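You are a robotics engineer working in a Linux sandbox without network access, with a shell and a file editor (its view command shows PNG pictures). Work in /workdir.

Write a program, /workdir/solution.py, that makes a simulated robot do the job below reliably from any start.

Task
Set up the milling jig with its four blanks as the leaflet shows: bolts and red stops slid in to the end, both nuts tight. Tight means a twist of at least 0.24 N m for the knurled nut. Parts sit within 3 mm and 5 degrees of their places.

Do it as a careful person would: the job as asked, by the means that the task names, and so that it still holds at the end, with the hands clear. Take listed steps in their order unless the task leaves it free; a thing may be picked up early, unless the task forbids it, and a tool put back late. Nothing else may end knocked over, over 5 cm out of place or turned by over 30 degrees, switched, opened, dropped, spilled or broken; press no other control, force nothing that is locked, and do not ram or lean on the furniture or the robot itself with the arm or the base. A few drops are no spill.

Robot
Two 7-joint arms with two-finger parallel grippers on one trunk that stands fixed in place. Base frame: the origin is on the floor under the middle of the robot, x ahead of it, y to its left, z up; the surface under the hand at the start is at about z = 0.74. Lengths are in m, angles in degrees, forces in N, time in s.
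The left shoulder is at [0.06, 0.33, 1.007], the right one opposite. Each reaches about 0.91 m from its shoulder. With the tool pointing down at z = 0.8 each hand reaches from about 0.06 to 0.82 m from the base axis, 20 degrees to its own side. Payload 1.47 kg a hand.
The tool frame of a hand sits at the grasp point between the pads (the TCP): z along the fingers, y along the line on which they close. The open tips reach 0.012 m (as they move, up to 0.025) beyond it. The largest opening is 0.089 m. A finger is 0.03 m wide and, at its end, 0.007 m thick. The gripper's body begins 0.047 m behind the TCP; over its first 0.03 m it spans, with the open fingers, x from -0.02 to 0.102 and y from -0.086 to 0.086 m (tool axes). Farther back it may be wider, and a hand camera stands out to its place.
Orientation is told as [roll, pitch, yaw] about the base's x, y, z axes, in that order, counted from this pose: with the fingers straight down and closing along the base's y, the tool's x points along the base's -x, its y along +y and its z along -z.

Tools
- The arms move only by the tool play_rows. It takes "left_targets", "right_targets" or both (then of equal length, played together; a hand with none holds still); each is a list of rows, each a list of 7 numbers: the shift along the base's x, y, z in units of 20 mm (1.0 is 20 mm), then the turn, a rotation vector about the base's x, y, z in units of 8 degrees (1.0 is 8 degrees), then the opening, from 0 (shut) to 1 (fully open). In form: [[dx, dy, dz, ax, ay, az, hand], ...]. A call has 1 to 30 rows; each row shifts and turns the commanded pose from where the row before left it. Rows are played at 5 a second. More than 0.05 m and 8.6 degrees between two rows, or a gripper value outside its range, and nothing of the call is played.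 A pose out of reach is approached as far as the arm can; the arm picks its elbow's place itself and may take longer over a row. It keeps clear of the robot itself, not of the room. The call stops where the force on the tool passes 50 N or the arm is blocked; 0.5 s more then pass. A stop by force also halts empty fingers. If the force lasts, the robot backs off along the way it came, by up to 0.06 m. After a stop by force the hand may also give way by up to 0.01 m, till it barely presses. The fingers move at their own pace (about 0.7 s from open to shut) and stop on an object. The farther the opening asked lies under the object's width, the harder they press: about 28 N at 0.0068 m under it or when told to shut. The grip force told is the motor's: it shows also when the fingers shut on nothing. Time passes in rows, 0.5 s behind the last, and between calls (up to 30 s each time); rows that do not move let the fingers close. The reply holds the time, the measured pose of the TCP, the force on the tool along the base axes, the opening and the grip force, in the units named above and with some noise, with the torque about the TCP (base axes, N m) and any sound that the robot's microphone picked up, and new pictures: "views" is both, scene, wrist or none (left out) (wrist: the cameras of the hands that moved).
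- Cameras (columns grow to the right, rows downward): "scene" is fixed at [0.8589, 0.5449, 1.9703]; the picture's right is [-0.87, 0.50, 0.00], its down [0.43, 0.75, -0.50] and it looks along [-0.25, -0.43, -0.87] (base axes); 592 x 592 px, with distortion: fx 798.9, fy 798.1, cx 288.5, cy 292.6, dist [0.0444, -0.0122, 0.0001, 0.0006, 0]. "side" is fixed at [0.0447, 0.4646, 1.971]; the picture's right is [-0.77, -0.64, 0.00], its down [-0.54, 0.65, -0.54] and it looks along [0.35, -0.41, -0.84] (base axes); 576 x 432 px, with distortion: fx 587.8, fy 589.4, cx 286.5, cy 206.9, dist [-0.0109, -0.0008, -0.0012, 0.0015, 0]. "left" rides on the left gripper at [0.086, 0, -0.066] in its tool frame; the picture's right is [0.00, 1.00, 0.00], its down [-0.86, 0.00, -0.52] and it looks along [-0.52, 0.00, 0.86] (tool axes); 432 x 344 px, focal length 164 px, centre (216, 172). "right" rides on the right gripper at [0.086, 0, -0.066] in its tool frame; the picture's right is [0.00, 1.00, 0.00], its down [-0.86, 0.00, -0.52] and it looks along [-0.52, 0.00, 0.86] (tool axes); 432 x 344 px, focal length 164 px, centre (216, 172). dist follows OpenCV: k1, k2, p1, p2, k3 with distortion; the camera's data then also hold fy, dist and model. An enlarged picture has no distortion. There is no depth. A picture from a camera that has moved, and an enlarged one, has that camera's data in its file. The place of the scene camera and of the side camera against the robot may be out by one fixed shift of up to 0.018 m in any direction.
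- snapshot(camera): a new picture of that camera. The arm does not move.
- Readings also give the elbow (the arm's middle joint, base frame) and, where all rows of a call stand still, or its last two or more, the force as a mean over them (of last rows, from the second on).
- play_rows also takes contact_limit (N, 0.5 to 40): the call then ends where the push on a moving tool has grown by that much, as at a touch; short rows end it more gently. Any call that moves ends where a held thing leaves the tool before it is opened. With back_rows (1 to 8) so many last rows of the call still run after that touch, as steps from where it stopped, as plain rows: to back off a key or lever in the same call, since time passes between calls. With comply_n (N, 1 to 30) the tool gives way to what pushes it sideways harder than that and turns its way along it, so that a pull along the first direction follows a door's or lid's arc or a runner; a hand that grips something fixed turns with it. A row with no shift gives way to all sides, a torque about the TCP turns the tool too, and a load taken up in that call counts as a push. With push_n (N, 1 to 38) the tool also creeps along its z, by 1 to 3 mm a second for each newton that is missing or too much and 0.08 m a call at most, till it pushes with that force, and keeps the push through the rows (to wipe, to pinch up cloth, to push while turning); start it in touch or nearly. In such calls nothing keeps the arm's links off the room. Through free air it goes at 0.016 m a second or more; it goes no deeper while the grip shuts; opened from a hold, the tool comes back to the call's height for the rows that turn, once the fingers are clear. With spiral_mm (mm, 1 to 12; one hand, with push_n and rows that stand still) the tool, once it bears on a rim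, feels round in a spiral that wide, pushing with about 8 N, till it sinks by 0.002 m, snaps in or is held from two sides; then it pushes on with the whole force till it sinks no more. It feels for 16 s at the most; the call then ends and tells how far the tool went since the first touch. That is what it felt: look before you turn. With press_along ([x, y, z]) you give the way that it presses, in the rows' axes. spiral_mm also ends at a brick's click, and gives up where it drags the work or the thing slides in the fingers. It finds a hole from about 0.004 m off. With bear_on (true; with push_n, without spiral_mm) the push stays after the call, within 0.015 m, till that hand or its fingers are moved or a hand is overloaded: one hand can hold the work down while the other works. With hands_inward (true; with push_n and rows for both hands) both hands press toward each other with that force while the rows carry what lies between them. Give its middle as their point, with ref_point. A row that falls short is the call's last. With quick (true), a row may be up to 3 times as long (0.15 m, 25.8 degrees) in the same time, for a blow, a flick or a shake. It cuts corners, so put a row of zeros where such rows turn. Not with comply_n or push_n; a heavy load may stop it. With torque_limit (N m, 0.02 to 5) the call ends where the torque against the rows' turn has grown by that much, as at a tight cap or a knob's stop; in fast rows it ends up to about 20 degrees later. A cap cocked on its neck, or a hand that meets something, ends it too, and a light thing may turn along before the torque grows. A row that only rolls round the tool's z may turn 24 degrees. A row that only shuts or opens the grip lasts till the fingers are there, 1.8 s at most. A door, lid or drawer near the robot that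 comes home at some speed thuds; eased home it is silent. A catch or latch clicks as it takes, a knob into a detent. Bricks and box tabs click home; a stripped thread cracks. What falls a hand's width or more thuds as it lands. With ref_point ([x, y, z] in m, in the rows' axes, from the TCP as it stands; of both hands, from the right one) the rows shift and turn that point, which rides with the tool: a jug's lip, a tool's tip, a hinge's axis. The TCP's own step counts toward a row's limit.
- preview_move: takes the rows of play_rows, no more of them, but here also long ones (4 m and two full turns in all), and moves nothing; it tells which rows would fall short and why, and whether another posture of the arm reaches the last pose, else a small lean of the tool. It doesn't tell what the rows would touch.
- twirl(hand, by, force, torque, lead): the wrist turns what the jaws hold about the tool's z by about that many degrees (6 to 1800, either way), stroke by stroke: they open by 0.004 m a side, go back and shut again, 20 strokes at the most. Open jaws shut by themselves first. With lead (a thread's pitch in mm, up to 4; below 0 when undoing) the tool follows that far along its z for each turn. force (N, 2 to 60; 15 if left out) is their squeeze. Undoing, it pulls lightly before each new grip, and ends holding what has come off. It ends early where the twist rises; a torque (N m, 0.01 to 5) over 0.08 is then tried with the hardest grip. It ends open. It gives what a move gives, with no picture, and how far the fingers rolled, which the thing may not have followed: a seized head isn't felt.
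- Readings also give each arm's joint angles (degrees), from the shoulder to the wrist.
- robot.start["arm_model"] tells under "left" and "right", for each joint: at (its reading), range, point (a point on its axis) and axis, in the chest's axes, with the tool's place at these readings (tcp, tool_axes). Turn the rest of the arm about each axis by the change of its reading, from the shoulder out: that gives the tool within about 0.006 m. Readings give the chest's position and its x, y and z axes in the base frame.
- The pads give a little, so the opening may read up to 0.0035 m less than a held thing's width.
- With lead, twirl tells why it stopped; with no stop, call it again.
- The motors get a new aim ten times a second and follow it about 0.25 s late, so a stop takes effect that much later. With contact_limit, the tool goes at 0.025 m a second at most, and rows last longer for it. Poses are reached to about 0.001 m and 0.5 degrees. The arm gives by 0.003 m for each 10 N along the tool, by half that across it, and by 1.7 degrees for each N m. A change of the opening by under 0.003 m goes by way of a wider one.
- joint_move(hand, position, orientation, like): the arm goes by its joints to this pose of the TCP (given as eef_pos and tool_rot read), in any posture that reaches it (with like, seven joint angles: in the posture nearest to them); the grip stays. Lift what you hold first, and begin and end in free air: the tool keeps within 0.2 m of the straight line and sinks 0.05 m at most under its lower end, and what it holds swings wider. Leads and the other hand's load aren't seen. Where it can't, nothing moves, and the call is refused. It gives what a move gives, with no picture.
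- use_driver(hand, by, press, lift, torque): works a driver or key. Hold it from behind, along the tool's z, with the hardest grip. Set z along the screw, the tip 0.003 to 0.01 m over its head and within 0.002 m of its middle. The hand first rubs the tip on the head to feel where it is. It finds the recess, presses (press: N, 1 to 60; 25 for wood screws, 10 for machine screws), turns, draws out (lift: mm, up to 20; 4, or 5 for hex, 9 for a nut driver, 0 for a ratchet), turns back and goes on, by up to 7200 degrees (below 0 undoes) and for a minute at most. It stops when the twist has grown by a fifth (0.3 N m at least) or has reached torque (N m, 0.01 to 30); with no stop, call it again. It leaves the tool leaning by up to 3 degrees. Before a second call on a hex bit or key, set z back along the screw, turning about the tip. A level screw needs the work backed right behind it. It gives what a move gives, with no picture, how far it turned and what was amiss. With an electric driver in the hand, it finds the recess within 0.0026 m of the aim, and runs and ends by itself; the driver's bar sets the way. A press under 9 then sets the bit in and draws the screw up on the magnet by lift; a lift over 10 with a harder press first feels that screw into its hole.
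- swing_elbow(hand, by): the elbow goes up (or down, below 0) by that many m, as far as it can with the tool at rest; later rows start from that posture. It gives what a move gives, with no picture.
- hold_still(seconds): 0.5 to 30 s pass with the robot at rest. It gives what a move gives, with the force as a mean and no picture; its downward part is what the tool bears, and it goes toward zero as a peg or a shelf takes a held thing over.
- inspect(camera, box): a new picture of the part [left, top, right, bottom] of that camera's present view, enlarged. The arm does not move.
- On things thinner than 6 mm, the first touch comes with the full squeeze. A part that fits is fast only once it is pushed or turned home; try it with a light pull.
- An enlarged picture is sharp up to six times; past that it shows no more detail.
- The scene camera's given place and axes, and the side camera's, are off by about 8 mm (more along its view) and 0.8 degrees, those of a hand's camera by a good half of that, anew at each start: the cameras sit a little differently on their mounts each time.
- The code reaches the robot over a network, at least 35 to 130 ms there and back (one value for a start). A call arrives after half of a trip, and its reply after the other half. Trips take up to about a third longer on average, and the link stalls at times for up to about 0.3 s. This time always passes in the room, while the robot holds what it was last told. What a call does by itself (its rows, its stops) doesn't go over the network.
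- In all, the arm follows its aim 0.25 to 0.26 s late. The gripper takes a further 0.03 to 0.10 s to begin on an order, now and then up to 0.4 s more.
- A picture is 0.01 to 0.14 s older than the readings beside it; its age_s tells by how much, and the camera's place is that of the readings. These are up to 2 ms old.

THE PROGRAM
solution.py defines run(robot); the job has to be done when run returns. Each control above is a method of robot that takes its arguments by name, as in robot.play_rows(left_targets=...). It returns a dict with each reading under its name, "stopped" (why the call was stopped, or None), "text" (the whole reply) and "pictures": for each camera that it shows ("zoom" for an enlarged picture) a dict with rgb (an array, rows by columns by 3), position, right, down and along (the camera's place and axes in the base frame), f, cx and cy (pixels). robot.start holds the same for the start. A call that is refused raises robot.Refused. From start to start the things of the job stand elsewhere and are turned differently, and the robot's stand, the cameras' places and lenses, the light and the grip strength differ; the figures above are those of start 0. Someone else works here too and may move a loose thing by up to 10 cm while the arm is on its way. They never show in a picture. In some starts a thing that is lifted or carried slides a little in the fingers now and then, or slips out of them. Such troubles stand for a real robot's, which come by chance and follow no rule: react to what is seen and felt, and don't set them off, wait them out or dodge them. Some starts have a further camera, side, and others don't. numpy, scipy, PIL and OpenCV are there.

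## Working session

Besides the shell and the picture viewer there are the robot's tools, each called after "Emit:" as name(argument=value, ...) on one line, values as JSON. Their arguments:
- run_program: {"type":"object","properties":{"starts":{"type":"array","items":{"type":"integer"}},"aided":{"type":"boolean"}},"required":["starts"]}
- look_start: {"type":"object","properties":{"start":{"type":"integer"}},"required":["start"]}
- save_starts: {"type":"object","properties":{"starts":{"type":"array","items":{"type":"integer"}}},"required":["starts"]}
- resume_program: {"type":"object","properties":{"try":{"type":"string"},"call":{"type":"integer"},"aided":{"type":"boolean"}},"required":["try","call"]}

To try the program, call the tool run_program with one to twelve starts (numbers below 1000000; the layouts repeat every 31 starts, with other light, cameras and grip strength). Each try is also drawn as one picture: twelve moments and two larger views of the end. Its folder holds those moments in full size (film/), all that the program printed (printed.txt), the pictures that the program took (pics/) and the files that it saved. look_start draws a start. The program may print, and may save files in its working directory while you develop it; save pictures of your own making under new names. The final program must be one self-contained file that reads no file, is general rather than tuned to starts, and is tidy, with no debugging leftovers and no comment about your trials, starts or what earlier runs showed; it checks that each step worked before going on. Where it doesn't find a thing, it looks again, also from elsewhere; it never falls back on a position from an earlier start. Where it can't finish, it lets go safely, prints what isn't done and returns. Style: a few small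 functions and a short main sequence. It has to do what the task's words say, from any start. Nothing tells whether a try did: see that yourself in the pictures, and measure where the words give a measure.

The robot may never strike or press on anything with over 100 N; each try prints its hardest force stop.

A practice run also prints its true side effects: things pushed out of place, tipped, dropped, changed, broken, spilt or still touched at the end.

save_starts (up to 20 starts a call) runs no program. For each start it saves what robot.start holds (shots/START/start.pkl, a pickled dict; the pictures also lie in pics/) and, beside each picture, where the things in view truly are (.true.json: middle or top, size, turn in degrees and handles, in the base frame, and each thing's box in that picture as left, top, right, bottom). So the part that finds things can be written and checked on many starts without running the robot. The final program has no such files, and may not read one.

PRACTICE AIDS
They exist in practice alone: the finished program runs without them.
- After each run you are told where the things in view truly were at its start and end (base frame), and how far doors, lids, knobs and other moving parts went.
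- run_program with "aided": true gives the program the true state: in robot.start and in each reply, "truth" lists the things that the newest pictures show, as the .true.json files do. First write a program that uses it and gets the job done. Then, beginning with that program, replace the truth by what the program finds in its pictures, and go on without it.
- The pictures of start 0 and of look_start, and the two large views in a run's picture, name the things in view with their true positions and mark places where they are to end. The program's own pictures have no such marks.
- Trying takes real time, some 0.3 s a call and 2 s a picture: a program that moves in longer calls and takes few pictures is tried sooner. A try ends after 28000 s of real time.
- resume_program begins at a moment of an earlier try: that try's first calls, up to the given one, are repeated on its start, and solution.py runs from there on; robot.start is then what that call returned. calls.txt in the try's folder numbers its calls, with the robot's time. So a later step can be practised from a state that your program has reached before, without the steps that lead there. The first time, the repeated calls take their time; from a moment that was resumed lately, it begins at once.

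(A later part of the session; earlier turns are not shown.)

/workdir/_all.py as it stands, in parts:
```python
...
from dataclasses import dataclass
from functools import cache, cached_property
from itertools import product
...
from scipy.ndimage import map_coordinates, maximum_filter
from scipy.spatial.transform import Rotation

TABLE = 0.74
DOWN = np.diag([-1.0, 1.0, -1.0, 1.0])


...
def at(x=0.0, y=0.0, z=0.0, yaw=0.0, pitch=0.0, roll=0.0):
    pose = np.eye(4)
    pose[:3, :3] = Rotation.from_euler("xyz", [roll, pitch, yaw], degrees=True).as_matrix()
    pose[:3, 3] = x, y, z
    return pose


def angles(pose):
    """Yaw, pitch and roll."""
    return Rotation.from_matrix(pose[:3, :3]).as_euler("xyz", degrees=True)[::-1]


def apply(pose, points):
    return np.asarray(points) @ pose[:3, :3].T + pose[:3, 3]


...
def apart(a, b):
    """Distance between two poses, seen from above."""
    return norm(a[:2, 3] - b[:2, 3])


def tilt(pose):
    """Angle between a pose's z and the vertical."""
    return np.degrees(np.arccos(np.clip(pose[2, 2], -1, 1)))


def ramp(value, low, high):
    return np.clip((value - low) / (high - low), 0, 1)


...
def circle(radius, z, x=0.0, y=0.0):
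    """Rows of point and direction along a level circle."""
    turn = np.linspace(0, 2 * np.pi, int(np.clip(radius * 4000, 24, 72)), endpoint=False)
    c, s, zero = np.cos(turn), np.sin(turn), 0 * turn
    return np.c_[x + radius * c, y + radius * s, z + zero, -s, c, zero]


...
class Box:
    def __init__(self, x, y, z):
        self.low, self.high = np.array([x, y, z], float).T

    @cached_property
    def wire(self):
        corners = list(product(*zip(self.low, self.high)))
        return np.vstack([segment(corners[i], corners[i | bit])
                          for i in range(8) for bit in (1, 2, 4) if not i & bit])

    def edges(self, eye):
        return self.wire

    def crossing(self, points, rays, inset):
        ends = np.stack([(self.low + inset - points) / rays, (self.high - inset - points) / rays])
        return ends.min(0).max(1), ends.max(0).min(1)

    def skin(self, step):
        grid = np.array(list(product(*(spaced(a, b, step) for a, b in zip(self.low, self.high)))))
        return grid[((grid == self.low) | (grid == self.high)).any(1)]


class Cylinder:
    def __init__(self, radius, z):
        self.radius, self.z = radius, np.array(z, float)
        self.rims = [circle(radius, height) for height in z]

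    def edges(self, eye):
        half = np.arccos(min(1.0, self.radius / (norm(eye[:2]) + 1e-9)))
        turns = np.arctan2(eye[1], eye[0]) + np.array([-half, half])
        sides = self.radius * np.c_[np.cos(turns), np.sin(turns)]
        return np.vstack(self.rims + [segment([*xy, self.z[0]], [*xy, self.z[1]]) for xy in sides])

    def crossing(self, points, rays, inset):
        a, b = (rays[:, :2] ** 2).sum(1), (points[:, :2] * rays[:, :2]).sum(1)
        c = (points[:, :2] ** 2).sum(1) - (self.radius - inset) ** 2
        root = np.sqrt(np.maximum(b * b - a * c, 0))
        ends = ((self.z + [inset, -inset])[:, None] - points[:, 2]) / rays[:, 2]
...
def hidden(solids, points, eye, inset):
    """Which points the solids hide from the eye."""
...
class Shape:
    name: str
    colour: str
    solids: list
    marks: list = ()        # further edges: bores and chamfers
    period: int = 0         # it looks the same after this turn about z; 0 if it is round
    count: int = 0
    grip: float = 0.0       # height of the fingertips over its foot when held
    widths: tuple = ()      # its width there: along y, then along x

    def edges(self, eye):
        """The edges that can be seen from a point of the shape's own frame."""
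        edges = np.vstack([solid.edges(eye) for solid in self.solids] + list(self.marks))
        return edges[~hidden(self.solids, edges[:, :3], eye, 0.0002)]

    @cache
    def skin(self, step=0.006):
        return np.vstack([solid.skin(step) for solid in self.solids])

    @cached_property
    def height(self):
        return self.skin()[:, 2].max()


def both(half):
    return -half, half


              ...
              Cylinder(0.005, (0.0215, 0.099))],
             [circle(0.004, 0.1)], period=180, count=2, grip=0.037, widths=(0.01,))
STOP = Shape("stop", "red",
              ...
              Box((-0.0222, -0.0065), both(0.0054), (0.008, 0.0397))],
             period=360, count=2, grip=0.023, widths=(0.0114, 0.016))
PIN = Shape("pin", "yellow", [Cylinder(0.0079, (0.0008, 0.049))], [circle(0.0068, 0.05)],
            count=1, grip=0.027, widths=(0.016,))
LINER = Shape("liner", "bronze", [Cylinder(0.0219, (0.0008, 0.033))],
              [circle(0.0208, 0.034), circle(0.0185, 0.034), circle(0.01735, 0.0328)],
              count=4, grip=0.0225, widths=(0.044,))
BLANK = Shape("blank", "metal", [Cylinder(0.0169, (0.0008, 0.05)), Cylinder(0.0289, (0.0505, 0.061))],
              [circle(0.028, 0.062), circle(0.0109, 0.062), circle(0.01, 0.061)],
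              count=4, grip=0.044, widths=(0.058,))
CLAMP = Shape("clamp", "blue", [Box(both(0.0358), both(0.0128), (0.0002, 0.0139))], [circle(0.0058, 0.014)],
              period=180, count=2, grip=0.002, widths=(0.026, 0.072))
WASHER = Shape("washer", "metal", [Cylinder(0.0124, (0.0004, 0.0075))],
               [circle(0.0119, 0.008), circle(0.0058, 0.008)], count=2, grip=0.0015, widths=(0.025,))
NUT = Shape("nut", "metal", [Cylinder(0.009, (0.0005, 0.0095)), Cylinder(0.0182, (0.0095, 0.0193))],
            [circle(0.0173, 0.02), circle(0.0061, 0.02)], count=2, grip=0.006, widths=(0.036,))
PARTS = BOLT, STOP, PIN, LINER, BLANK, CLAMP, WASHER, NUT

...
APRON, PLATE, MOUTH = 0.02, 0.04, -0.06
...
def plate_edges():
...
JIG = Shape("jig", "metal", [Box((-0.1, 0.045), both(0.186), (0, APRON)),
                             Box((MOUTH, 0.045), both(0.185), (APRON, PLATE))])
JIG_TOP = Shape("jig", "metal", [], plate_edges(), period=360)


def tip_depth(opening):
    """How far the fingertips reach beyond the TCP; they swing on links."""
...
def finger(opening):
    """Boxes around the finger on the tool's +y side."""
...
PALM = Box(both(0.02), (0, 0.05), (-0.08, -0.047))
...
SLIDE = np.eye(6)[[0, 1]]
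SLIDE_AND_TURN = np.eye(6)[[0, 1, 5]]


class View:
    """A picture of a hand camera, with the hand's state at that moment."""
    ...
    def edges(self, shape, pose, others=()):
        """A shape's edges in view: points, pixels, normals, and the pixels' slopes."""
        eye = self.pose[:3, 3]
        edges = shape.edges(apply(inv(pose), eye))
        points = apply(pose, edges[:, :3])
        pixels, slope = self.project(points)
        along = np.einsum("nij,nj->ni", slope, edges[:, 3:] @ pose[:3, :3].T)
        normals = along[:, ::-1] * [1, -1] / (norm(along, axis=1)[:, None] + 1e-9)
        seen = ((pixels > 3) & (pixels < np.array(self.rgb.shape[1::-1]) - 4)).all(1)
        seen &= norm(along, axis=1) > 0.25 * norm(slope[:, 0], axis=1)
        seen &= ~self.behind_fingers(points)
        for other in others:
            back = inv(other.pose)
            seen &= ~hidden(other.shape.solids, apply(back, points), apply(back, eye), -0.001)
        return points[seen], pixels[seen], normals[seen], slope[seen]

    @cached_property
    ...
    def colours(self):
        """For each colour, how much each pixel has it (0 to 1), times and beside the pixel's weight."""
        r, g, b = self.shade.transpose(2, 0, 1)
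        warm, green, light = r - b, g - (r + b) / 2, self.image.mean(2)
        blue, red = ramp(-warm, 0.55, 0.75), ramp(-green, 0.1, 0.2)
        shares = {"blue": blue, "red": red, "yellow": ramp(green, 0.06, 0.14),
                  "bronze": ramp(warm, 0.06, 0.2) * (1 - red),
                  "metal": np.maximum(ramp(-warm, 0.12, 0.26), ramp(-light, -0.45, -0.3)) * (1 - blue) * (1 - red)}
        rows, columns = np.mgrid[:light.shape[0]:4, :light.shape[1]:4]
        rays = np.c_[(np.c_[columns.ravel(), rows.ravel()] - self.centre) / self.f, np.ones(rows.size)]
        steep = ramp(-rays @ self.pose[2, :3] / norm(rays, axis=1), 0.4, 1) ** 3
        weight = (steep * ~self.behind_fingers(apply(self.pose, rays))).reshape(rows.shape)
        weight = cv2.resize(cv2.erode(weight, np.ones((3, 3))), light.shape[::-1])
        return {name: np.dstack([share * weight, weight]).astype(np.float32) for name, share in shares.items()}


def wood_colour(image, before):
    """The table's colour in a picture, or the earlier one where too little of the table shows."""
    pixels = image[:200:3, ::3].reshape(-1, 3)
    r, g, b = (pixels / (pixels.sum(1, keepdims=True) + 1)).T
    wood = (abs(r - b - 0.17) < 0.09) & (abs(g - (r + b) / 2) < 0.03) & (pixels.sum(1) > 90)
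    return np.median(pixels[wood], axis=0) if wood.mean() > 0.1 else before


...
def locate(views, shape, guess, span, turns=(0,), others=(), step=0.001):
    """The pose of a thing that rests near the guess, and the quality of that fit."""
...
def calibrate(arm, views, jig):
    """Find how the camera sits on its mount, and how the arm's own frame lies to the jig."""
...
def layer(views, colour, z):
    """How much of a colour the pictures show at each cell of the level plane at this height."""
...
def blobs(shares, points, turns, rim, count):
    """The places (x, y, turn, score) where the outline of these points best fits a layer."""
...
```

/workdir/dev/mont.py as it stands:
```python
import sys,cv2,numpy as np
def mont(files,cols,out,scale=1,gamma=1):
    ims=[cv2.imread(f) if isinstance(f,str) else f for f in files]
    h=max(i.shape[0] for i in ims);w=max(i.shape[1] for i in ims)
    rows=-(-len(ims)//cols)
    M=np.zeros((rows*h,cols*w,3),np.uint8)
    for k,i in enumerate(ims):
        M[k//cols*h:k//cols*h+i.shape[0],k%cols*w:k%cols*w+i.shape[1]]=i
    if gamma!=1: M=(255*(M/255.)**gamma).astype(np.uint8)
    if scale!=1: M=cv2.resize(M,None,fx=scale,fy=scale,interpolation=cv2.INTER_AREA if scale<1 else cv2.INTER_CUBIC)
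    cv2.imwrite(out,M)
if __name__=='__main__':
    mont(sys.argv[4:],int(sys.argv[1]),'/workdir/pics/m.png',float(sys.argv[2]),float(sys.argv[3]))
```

```bash
cd /workdir
python - <<'EOF'
p='src/a_shapes.py'; s=open(p).read()
s=s.replace('''from functools import cache, cached_property''','''from functools import cached_property''')
s=s.replace('''from scipy.spatial.transform import Rotation
''','''from scipy.spatial import KDTree
from scipy.spatial.transform import Rotation
''')
s=s.replace('''DOWN = np.diag([-1.0, 1.0, -1.0, 1.0])
''','''UP = np.array([0.0, 0.0, 1.0])
DOWN = np.diag([-1.0, 1.0, -1.0, 1.0])
''')
s=s.replace('''    grip: float = 0.0       # height of the fingertips over its foot when held
    widths: tuple = ()      # its width there: along y, then along x
''','''    level: float = 0.0      # the height at which its colour shows best from above
    grip: tuple = ()        # x and z of the fingertips when it is held
    widths: tuple = ()      # its width there: along y, then along x
''')
s=s.replace('''    @cache
    def skin(self, step=0.006):
        return np.vstack([solid.skin(step) for solid in self.solids])

    @cached_property
    def height(self):
        return self.skin()[:, 2].max()
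''','''    @cached_property
    def skin(self):
        return np.vstack([solid.skin(0.005 if self.count else 0.007) for solid in self.solids])

    @cached_property
    def height(self):
        return self.skin[:, 2].max()

    def turns(self, step):
        """The turns about z after which it looks the same."""
        return range(0, 360, self.period or step)


@dataclass(eq=False)
class Thing:
    shape: Shape
    pose: np.ndarray

    @property
    def skin(self):
        return apply(self.pose, self.shape.skin)

    @property
    def middle(self):
        return apply(self.pose, UP * self.shape.height / 2)

    def hides(self, points, eye, margin):
        back = inv(self.pose)
        return hidden(self.shape.solids, apply(back, points), apply(back, eye), -margin)

    def covers(self, other):
        return self.hides([other.middle - UP], other.middle + UP, 0.005)[0]
''')
s=s.replace("period=180, count=2, grip=0.037,","period=180, count=2, level=0.009, grip=(0, 0.037),")
s=s.replace("period=360, count=2, grip=0.023,","period=360, count=2, level=0.02, grip=(-0.0143, 0.024),")
s=s.replace("count=1, grip=0.027,","count=1, level=0.04, grip=(0, 0.027),")
s=s.replace("count=4, grip=0.0225,","count=4, level=0.03, grip=(0, 0.0225),")
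s=s.replace("count=4, grip=0.044,","count=4, level=0.06, grip=(0, 0.044),")
s=s.replace("period=180, count=2, grip=0.002,","period=180, count=2, level=0.012, grip=(0, 0.003),")
s=s.replace("[circle(0.0119, 0.008), circle(0.0058, 0.008)], count=2, grip=0.0015,","[circle(0.0119, 0.008), circle(0.0058, 0.008)],\n               count=2, level=0.008, grip=(0, 0.002),")
s=s.replace("[circle(0.0173, 0.02), circle(0.0061, 0.02)], count=2, grip=0.006,","[circle(0.0173, 0.02), circle(0.0061, 0.02)],\n            count=2, level=0.018, grip=(0, 0.007),")
s=s.replace('''Box((MOUTH, 0.045), both(0.185), (APRON, PLATE))])
''','''Box((MOUTH, 0.045), both(0.185), (APRON, PLATE))], level=0.035)
''')
s=s.replace('''JIG_TOP = Shape("jig", "metal", [], plate_edges(), period=360)
''','''JIG_TOP = Shape("jig", "metal", [], plate_edges(), period=360)
LEAFLET = Shape("leaflet", "metal", [Box((0, 0.003), both(0.211), (0, 0.302))], period=360)
BIN = Shape("bin", "yellow", [Box(both(0.117), both(0.071), (0, 0.127))], period=180, level=0.06)
''')
open(p,'w').write(s)

p='src/b_vision.py'; s=open(p).read()
s=s.replace('''            back = inv(other.pose)
            seen &= ~hidden(other.shape.solids, apply(back, points), apply(back, eye), -0.001)
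        return points[seen], pixels[seen], normals[seen], slope[seen]
''','''            if apart(other.pose, pose) < 0.3:
                seen &= ~other.hides(points, eye, 0.001)
        return points[seen], pixels[seen], normals[seen], slope[seen]

    def shows(self, thing, others):
        """Whether enough of a thing would be seen, and from near enough, to judge it."""
        eye = self.pose[:3, 3]
        if apart(self.pose, thing.pose) > 1.3 * (eye[2] - TABLE):
            return False
        whole = thing.shape.edges(apply(inv(thing.pose), eye))
        return len(self.edges(thing.shape, thing.pose, others)[0]) > 0.5 * len(whole)
''')
s=s.replace('''        blue, red = ramp(-warm, 0.55, 0.75), ramp(-green, 0.1, 0.2)
''','''        blue, red = ramp(-warm, 0.5, 0.65), ramp(-green, 0.1, 0.2) * ramp(warm, -0.3, -0.1)
''')
s=s.replace('''SLIDE_AND_TURN = np.eye(6)[[0, 1, 5]]
''','''SLIDE_AND_TURN = np.eye(6)[[0, 1, 5]]
SHIFT_AND_TURN = np.eye(6)[[0, 1, 2, 5]]
''')
open(p,'w').write(s)
EOF
cat > src/c_arm.py <<'EOF'


# ---------------------------------------------------------------- arms

FULL_OPENING = 0.089
LENS = at(0.0865, 0, -0.0668, yaw=90) @ at(roll=-31.13)


class Trouble(Exception):
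    """A step went wrong; it may be tried again."""


def tool_at(x, y, z, yaw, lean=0.0):
    return at(x, y, z, yaw, lean) @ DOWN


def raised(pose, by):
    return at(z=by) @ pose


def aimed(point, yaw, lean, distance):
    """The tool pose from which the camera looks straight at a point."""
    pose = tool_at(0, 0, 0, yaw, lean)
    return at(*point - apply(pose @ LENS, [0, 0, distance])) @ pose


def eased(count):
    """Shares of a way after each of so many rows, gentle at both ends."""
    speed = np.minimum(1, np.minimum(np.arange(count) + 0.7, np.arange(count)[::-1] + 0.6) / 1.7)
    return np.cumsum(speed) / speed.sum()


class Arm:
    def __init__(self, robot, name):
        self.robot, self.name, self.side = robot, name, 1 if name == "left" else -1
        self.reply = robot.start
        self.asked = self.opening
        self.mount, self.frame = np.eye(4), np.eye(4)       # corrections, found by calibrate
        self.wood = np.array([140, 115, 85], np.float32)    # the table's colour in its camera
        self.load, self.width = None, 0.0                   # the thing held, posed in the tool frame
        self.home = tool_at(0.36, 0.56 * self.side, 1.02, 90 * self.side)

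    def read(self, key):
        return np.array(self.reply[f"{self.name}_{key}"])

    @property
    def pose(self):
        return self.frame @ at(*self.read("eef_pos"), *self.read("tool_rot")[::-1]) @ DOWN

    @property
    def opening(self):
        return float(self.read("opening"))

    @property
    def shoulder(self):
        return apply(self.frame, [0.06, 0.33 * self.side, 1.007])

    def bearing(self, pose):
        x, y = pose[:2, 3] - self.shoulder[:2]
        return np.degrees(np.arctan2(y, x))

    def winding(self, pose):
        """The hand's turn against the arm; the wrist's stops are near 0 and 360."""
        return (np.degrees(np.arctan2(-pose[0, 1], pose[1, 1])) - self.bearing(pose)) % 360

    def slack(self, pose):
        """How much farther the arm could stretch at this pose; below 0 if it doesn't get there."""
        if abs(self.winding(pose) - 180) > (172 if tilt(pose @ DOWN) < 8 else 75):
            return -1.0
        axis = pose[:3, 2]
        hub = pose[:3, 3] - 0.247 * axis - self.shoulder
        along = hub @ axis
        stretch = np.hypot(along, norm(hub - along * axis) - 0.076)
        return min(0.645 - stretch, stretch - 0.17)

    def way(self, start, end):
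        """The poses after each row of a straight move that keeps the wrist within its stops."""
        first, last = (np.r_[pose[:3, 3], angles(pose @ DOWN)] for pose in (start, end))
        change = last - first
        change[3:] = (change[3:] + 180) % 360 - 180
        if abs(change[3]) > 12 or apart(start, end) > 0.08:
            change[3] = self.winding(end) - self.winding(start) + self.bearing(end) - self.bearing(start)
        count = 1
        while np.diff(eased(count), prepend=0).max() * max(norm(change[:3]) / 0.045, norm(change[3:]) / 8.3) > 1:
            count += 1
        return [at(*first + share * change) @ DOWN for share in eased(count)]

    def still(self, count):
        return [[0.0] * 6 + [min(1.0, self.asked / FULL_OPENING)]] * count

    def rows(self, *poses):
        rows, last = [], self.pose
        for goal in poses:
            for pose in self.way(last, goal):
                turn = Rotation.from_matrix((pose @ inv(last))[:3, :3]).as_rotvec(degrees=True)
                step = np.array([(pose - last)[:3, 3] / 0.02, turn / 8]) @ self.frame[:3, :3]
                rows.append(step.ravel().tolist() + self.still(1)[0][6:])
                last = pose
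        return rows

    def call(self, control, **options):
        """Use a control of the robot; the answer is why it was stopped, or None."""
        try:
            self.reply = getattr(self.robot, control)(**options)
        except self.robot.Refused as refusal:
            raise Trouble(f"the {self.name} arm refused: {refusal}") from None
        log_call(self, control, options)  # DBG
        return self.reply["stopped"]

    def play(self, rows, **options):
        for first in range(0, len(rows), 30):
            stopped = self.call("play_rows", **{f"{self.name}_targets": rows[first:first + 30]}, **options)
            if self.load and self.opening < self.width - 0.006:
                name, self.load = self.load.shape.name, None
                raise Trouble(f"a {name} slipped out of the {self.name} hand")
            if stopped:
                return stopped

    def move(self, *poses):
        """Move through free air."""
        stopped = self.play(self.rows(*poses) + self.still(1))
        if stopped:
            raise Trouble(f"the {self.name} arm was stopped: {stopped}")

    def feel(self, pose, force):
        """Move slowly; the answer is whether the tool touched something on the way."""
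        return self.play(self.rows(pose), contact_limit=force) is not None

    def miss(self, pose):
        error = (pose - self.pose)[:3]
        return norm(error[:, 3]) + 0.02 * norm(error[:, :3])

    def settle(self, pose, within):
        for _ in range(4):
            if self.miss(pose) > within:
                self.move(pose)
        if self.miss(pose) > max(within, 0.003):
            raise Trouble(f"the {self.name} arm doesn't get to its place")

    def grip(self, opening):
        self.asked = opening
        self.play(self.still(1))

    def straighten_elbow(self):
        """Bring the elbow back over the line from shoulder to hand, with the hand where it is."""
        joints, pose = self.read("joint angles"), self.pose
        like = [-self.side * self.bearing(pose), joints[1] * np.cos(np.radians(joints[2])), 0, joints[3], 0,
                joints[5], self.side * (self.winding(pose) - 180)]
        self.call("joint_move", hand=self.name, position=self.read("eef_pos").tolist(),
                  orientation=self.read("tool_rot").tolist(), like=[float(angle) for angle in like])

    def look(self):
        return View(self, self.robot.snapshot(camera=self.name)["pictures"][self.name], wide=True)

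    def look_at(self, point, radius):
        """An enlarged picture of a ball around this point."""
        x, y, depth = apply(inv(self.pose @ LENS), point)
        size = np.array([216, 172])
        half = size * np.clip(163.5 * radius * norm([x, y, depth]) / depth ** 2 / 172, 1 / 6, 1)
        middle = np.clip(size + 163.5 * np.array([x, y]) / depth, half, 2 * size - half)
        box = [int(round(value)) for value in (*middle - half, *middle + half)]
        return View(self, self.robot.inspect(camera=self.name, box=box)["pictures"]["zoom"], wide=False)
EOF
cat > src/d_bench.py <<'EOF'


# ---------------------------------------------------------------- what stands where

def find_jig(views):
    places = blobs(layer(views, JIG.colour, TABLE + JIG.level), JIG.skin, range(-20, 21, 5), 8, 4)
    fits = [locate(views, JIG_TOP, at(x, y, TABLE, turn), 0.024, (-3, 0, 3), step=0.004) for x, y, turn, _ in places]
    log("jig", [(fit[0][:2, 3], fit[1]) for fit in fits])  # DBG
    return max(fits, key=lambda fit: fit[1], default=(None, 0))


def find_furniture(views, jig):
    """The leaflet behind the jig, and the bin."""
    leaflet, score = locate(views, LEAFLET, jig @ at(0.2, pitch=30), 0.12, range(-24, 25, 2), step=0.006)
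    log("leaflet", leaflet[:2, 3], angles(leaflet), score)  # DBG
    furniture = [Thing(LEAFLET, leaflet)]
    for x, y, turn, _ in blobs(layer(views, BIN.colour, TABLE + BIN.level), BIN.skin, [0], 8, 1):
        pose, score = locate(views, BIN, at(x, y, TABLE, turn), 0.08, range(-12, 13, 3), step=0.005)
        log("bin", x, y, pose[:2, 3], angles(pose)[0], score)  # DBG
        furniture.append(Thing(BIN, pose))
    return furniture


def sightings(views, shape, known):
    """Places where a part of this shape seems to stand, each with the weight of its evidence."""
    shares = layer(views, shape.colour, TABLE + shape.level)
    places = blobs(shares, shape.skin, range(0, 180, 15) if shape.period else [0], 3, shape.count + 6)
    for x, y, turn, _ in places:
        thing = Thing(shape, at(x, y, TABLE, turn))
        if any(other.covers(thing) for other in known):
            continue
        near = sorted((view for view in views if view.shows(thing, known)),
                      key=lambda view: apart(view.pose, thing.pose))[:3]
        if near:
            turns = [a + b for a in range(0, shape.period, 180) for b in (-14, 0, 14)] or [0]
            thing.pose, score = locate(near, shape, thing.pose, 0.006, turns, known, step=0.002)
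            log2("   seen", shape.name, thing.pose[:2, 3], angles(thing.pose)[0], score)  # DBG
            if score > 0.33:
                yield (score - 0.25) * len(shape.edges(UP)), thing


class Bench:
    """The arms, and all that is known of the table."""

    def __init__(self, robot):
        self.arms = [Arm(robot, "left"), Arm(robot, "right")]
        self.jig, self.furniture, self.loose, self.mounted = None, [], [], []

    def things(self, *but):
        return [thing for thing in [Thing(JIG, self.jig)] + self.furniture + self.loose + self.mounted
                if thing not in but]

    def missing(self, shape):
        held = [arm.load for arm in self.arms if arm.load]
        return shape.count - sum(part.shape is shape for part in self.loose + self.mounted + held)

    def has_gone(self, part, views):
        others = self.things(part)
        views = [view for view in views if view.shows(part, others)]
        return bool(views) and locate(views, part.shape, part.pose, 0.004, others=others, step=0.002)[1] < 0.3

    def scan(self, views):
        """Bring the list of loose parts up to date with these pictures."""
        gone = [part for part in self.loose if self.has_gone(part, views)]
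        log2("   gone", [(part.shape.name, part.pose[:2, 3]) for part in gone])  # DBG
        wanted = [shape for shape in PARTS if self.missing(shape) or any(part.shape is shape for part in gone)]
        seen = [sighting for shape in wanted for sighting in sightings(views, shape, self.things(*gone))]
        for _, thing in sorted(seen, key=lambda sighting: -sighting[0]):
            if any(other.covers(thing) or thing.covers(other) for other in self.things(*gone)):
                continue
            was = [part for part in gone if part.shape is thing.shape]
            if was:
                part = min(was, key=lambda part: apart(part.pose, thing.pose))
                log("   moved", part.shape.name, part.pose[:2, 3], thing.pose[:2, 3])  # DBG
                part.pose = thing.pose
                gone.remove(part)
            elif self.missing(thing.shape):
                self.loose.append(thing)
EOF
cat > dev/load.py <<'EOF'
import sys,pickle,json,glob,numpy as np,cv2,time
import types
S=types.ModuleType('S'); sys.modules['S']=S
src=''.join(open(f).read() for f in sorted(glob.glob('/workdir/src/[a-h]_*.py')))+open('/workdir/dev/logs.py').read()
exec(compile(src,'/workdir/_all.py','exec'),S.__dict__); open('/workdir/_all.py','w').write(src)
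from S import *
np.set_printoptions(precision=4,suppress=True,linewidth=160)
class FakeRobot:
    start={f'{n}_{k}':v for n in('left','right') for k,v in(('opening',.089),('eef_pos',[.4,0,1]),('tool_rot',[0,0,0]))}
def mkview(d,arm,wide,opening=.089):
    v=View.__new__(View); v.arm=arm
    for k in('rgb','f','centre','told','tool_in_camera'): setattr(v,k,d[k])
    v.fingers=finger(d.get('opening',opening))+[PALM]
    sm=cv2.GaussianBlur(v.rgb.astype(np.float32),(0,0),.7)
    if wide: arm.wood=wood_colour(sm,arm.wood)
    v.image=sm/arm.wood; v.fields={}
    return v
def load(run):
    V,jig=pickle.load(open(glob.glob(f'/workdir/runs/{run}/views.pkl')[0],'rb'))
    b=Bench(FakeRobot()); arms={a.name:a for a in b.arms}
    return {k:[mkview(d,arms[d['arm']],not k.startswith('cal')) for d in vs] for k,vs in V.items()},b,arms
def truth(start):
    out={}
    for f in glob.glob(f'/workdir/shots/{start}/pics/*.true.json'):
        for t in json.load(open(f))['things']: out[(t['name'],tuple(t['centre']))]=t
    return list(out.values())
sys.path.insert(0,'/workdir/dev')
from mont import mont
EOF
cat > dev/logs.py <<'EOF'


# ---- dev only
import pickle, time, os
np.set_printoptions(precision=4, suppress=True, linewidth=200)
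LOG = []
CLOCK = [0.0, 0]
def _fmt(a):
    if isinstance(a, (float, np.floating)): return "%.4g" % a
    if isinstance(a, (list, tuple)): return "[" + " ".join(_fmt(x) for x in a) + "]"
    return str(a)
def log2(*a):
    s = "%6.1f " % CLOCK[0] + " ".join(_fmt(x) for x in a)
    LOG.append(s)
    if os.environ.get("VERB"): print(s)
    else:
        with open("log.txt", "a") as f: f.write(s + "\n")
def log(*a):
    log2(*a)
    if not os.environ.get("VERB") and os.environ.get("SHOW"): print(LOG[-1])
def log_call(arm, control, options):
    r = arm.reply; CLOCK[0] = r["clock"]
    o = {k: (len(v) if k.endswith("targets") else v) for k, v in options.items() if k not in ("position", "orientation", "like")}
    p = arm.pose
    log2("      .", control, o, (p[:3, 3] * 1000).round(1), angles(p @ DOWN).round(1), "F", arm.read("ft_force"), "M", arm.read("moment"), "o", arm.opening, "j", arm.read("joint angles").round().astype(int), r["stopped"] or "")
    extra = [l for l in r["text"].split("\n") if not l.startswith(("left_", "right_", "clock", "chest")) and l.strip()]
    if extra and (control != "play_rows" or r["stopped"] or len(extra) > 1 or "spiral_mm" in options): log2("        |", " | ".join(extra)[:500])
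def draw(v, items, scale=2):
    im = cv2.resize((255 * (v.rgb[..., ::-1] / 255.) ** .7).astype(np.uint8), None, fx=scale, fy=scale, interpolation=cv2.INTER_CUBIC)
    for k, it in enumerate(items):
        for p in v.edges(*it)[1]:
            x, y = ((p + .5) * scale).astype(int); im[y, x] = ((0, 255, 0), (255, 0, 255), (0, 255, 255))[k % 3]
    return im
def vdict(v):
    return dict(arm=v.arm.name, rgb=v.rgb, f=v.f, centre=v.centre, told=v.told, tool_in_camera=v.tool_in_camera, opening=2 * v.fingers[0].low[1], mount=v.arm.mount, frame=v.arm.frame, wood=v.arm.wood)
def dump(tag, v, *items):
    CLOCK[1] += 1
    name = "d%03d_%s" % (CLOCK[1], tag)
    cv2.imwrite(name + ".jpg", draw(v, items), [cv2.IMWRITE_JPEG_QUALITY, 92])
    log2("      pic", name)
EOF
cat > dev/t8.py <<'EOF'
from load import *
for run in sys.argv[1:]:
    t=time.time()
    V,b,arms=load(run); T=truth(int(run.split('start')[1]))
    b.jig,q=find_jig(V['left']); print(time.time()-t)
    for n in arms: calibrate(arms[n],V['cal'+n][:3]+V[n],b.jig); print(arms[n].mount[:3,3]*1000,angles(arms[n].frame))
    views=V['left']+V['right']; print(time.time()-t)
    b.furniture=find_furniture(views,b.jig); print(time.time()-t)
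    b.scan(views); print(time.time()-t)
    for p in b.loose:
        P=inv(arms['right'].frame)@p.pose
        d=min((norm(np.array(k['centre'][:2])-P[:2,3]),k['name'],k['yaw']) for k in T)
        print(p.shape.name,P[:2,3],angles(P)[0].round(),'%.1f %s %s'%(d[0]*1000,d[1],d[2]) if d[0]<.02 else '')
    print([ (s.name,b.missing(s)) for s in PARTS if b.missing(s)])
    mont([draw(v,[(t.shape,t.pose) for t in b.things()],1) for v in views],4,'/workdir/pics/m.png')
EOF
VERB=1 python dev/t8.py 007_start3 007_start0 | grep -v seen
```

```text
   0.0 jig [[[ 0.5948 -0.1507] 0.7436] [[ 0.5961 -0.0611] 0.3894] [[0.2201 0.008 ] 0.05786] [[0.2201 0.0259] 0.07661]]
7.192364931106567
[-5.0704  0.4446  4.1467] [-0.2403  0.0039 -0.0857]
[-2.866  -0.5227 -5.5785] [-0.1412  0.0536 -0.1056]
11.491131782531738
   0.0 leaflet [ 0.7657 -0.2007] [ 6.0643 30.     -0.    ] 0.7836
   0.0 bin 0.908 0.332 [0.945  0.3498] 1.034 0.6615
18.534101486206055
   0.0    gone []
34.41960692405701
liner [ 0.4251 -0.1342] 0.0 2.0 bronze liner -80.0
liner [0.5891 0.3305] 0.0 1.5 bronze liner -166.0
liner [0.6934 0.3384] 0.0 1.4 bronze liner 44.0
liner [0.4909 0.0781] 0.0 2.1 bronze liner -95.0
clamp [ 0.3569 -0.2105] 135.0 1.5 bridge clamp -45.0
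clamp [ 0.7137 -0.5709] 4.0 2.1 bridge clamp -176.0
blank [0.6134 0.0947] 0.0 1.8 flanged blank -139.0
nut [ 0.5169 -0.5954] 0.0 
blank [0.611  0.2103] 0.0 2.3 flanged blank -19.0
nut [ 0.4598 -0.2632] 0.0 
blank [0.793 0.138] 0.0 2.0 flanged blank -148.0
blank [ 0.6807 -0.142 ] 0.0 2.1 flanged blank 158.0
washer [ 0.3331 -0.302 ] 0.0 2.0 thick washer -7.0
stop [ 0.6388 -0.4576] 12.0 1.9 slot stop -77.0
bolt [ 0.62   -0.3889] 9.0 2.3 slot bolt -80.0
washer [ 0.4758 -0.3197] 0.0 2.4 thick washer 45.0
stop [ 0.6953 -0.2655] -62.0 1.6 slot stop -152.0
bolt [ 0.5839 -0.4786] 6.0 1.4 slot bolt -87.0
pin [ 0.5403 -0.3507] 0.0 
[]
   0.0 jig [[[ 0.5418 -0.0491] 0.7597] [[0.1672 0.013 ] 0.05099] [[0.1679 0.0513] 0.06601] [[0.1844 0.3522] 0.07265]]
7.175801515579224
[-4.0246  2.0039  0.3182] [ 0.0012 -0.0724  0.0261]
[1.4572 2.181  2.7766] [0.0412 0.0492 0.0353]
11.668137311935425
   0.0 leaflet [0.7298 0.0398] [ 1.6014 30.     -0.    ] 0.5647
   0.0 bin 0.886 0.49 [0.8904 0.4528] 1.151 0.4701
17.215678215026855
   0.0    gone []
30.71249032020569
liner [0.344  0.1333] -0.0 0.7 bronze liner -148.0
liner [0.6713 0.214 ] -0.0 1.3 bronze liner 25.0
clamp [ 0.5485 -0.3949] 33.0 1.0 bridge clamp -147.0
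liner [0.6025 0.3167] -0.0 1.5 bronze liner -80.0
stop [ 0.4498 -0.3389] -28.0 1.3 slot stop -118.0
clamp [ 0.628  -0.1288] 142.0 0.8 bridge clamp -38.0
liner [0.5922 0.2179] -0.0 1.7 bronze liner -118.0
blank [0.4711 0.2591] -0.0 1.4 flanged blank -69.0
blank [ 0.6209 -0.0255] -0.0 1.1 flanged blank 150.0
blank [0.3972 0.0377] -0.0 0.4 flanged blank 137.0
nut [ 0.3608 -0.3017] -0.0 
nut [ 0.333 -0.531] -0.0 
blank [0.6158 0.0908] -0.0 0.9 flanged blank 164.0
washer [ 0.4828 -0.508 ] -0.0 1.3 thick washer -58.0
stop [ 0.5487 -0.2874] -18.0 0.8 slot stop -109.0
washer [ 0.6296 -0.3275] -0.0 1.7 thick washer -70.0
bolt [ 0.7413 -0.2566] 35.0 0.7 slot bolt -51.0
bolt [ 0.6576 -0.2329] 11.0 1.1 slot bolt -80.0
pin [ 0.3987 -0.1903] -0.0 
[]
```

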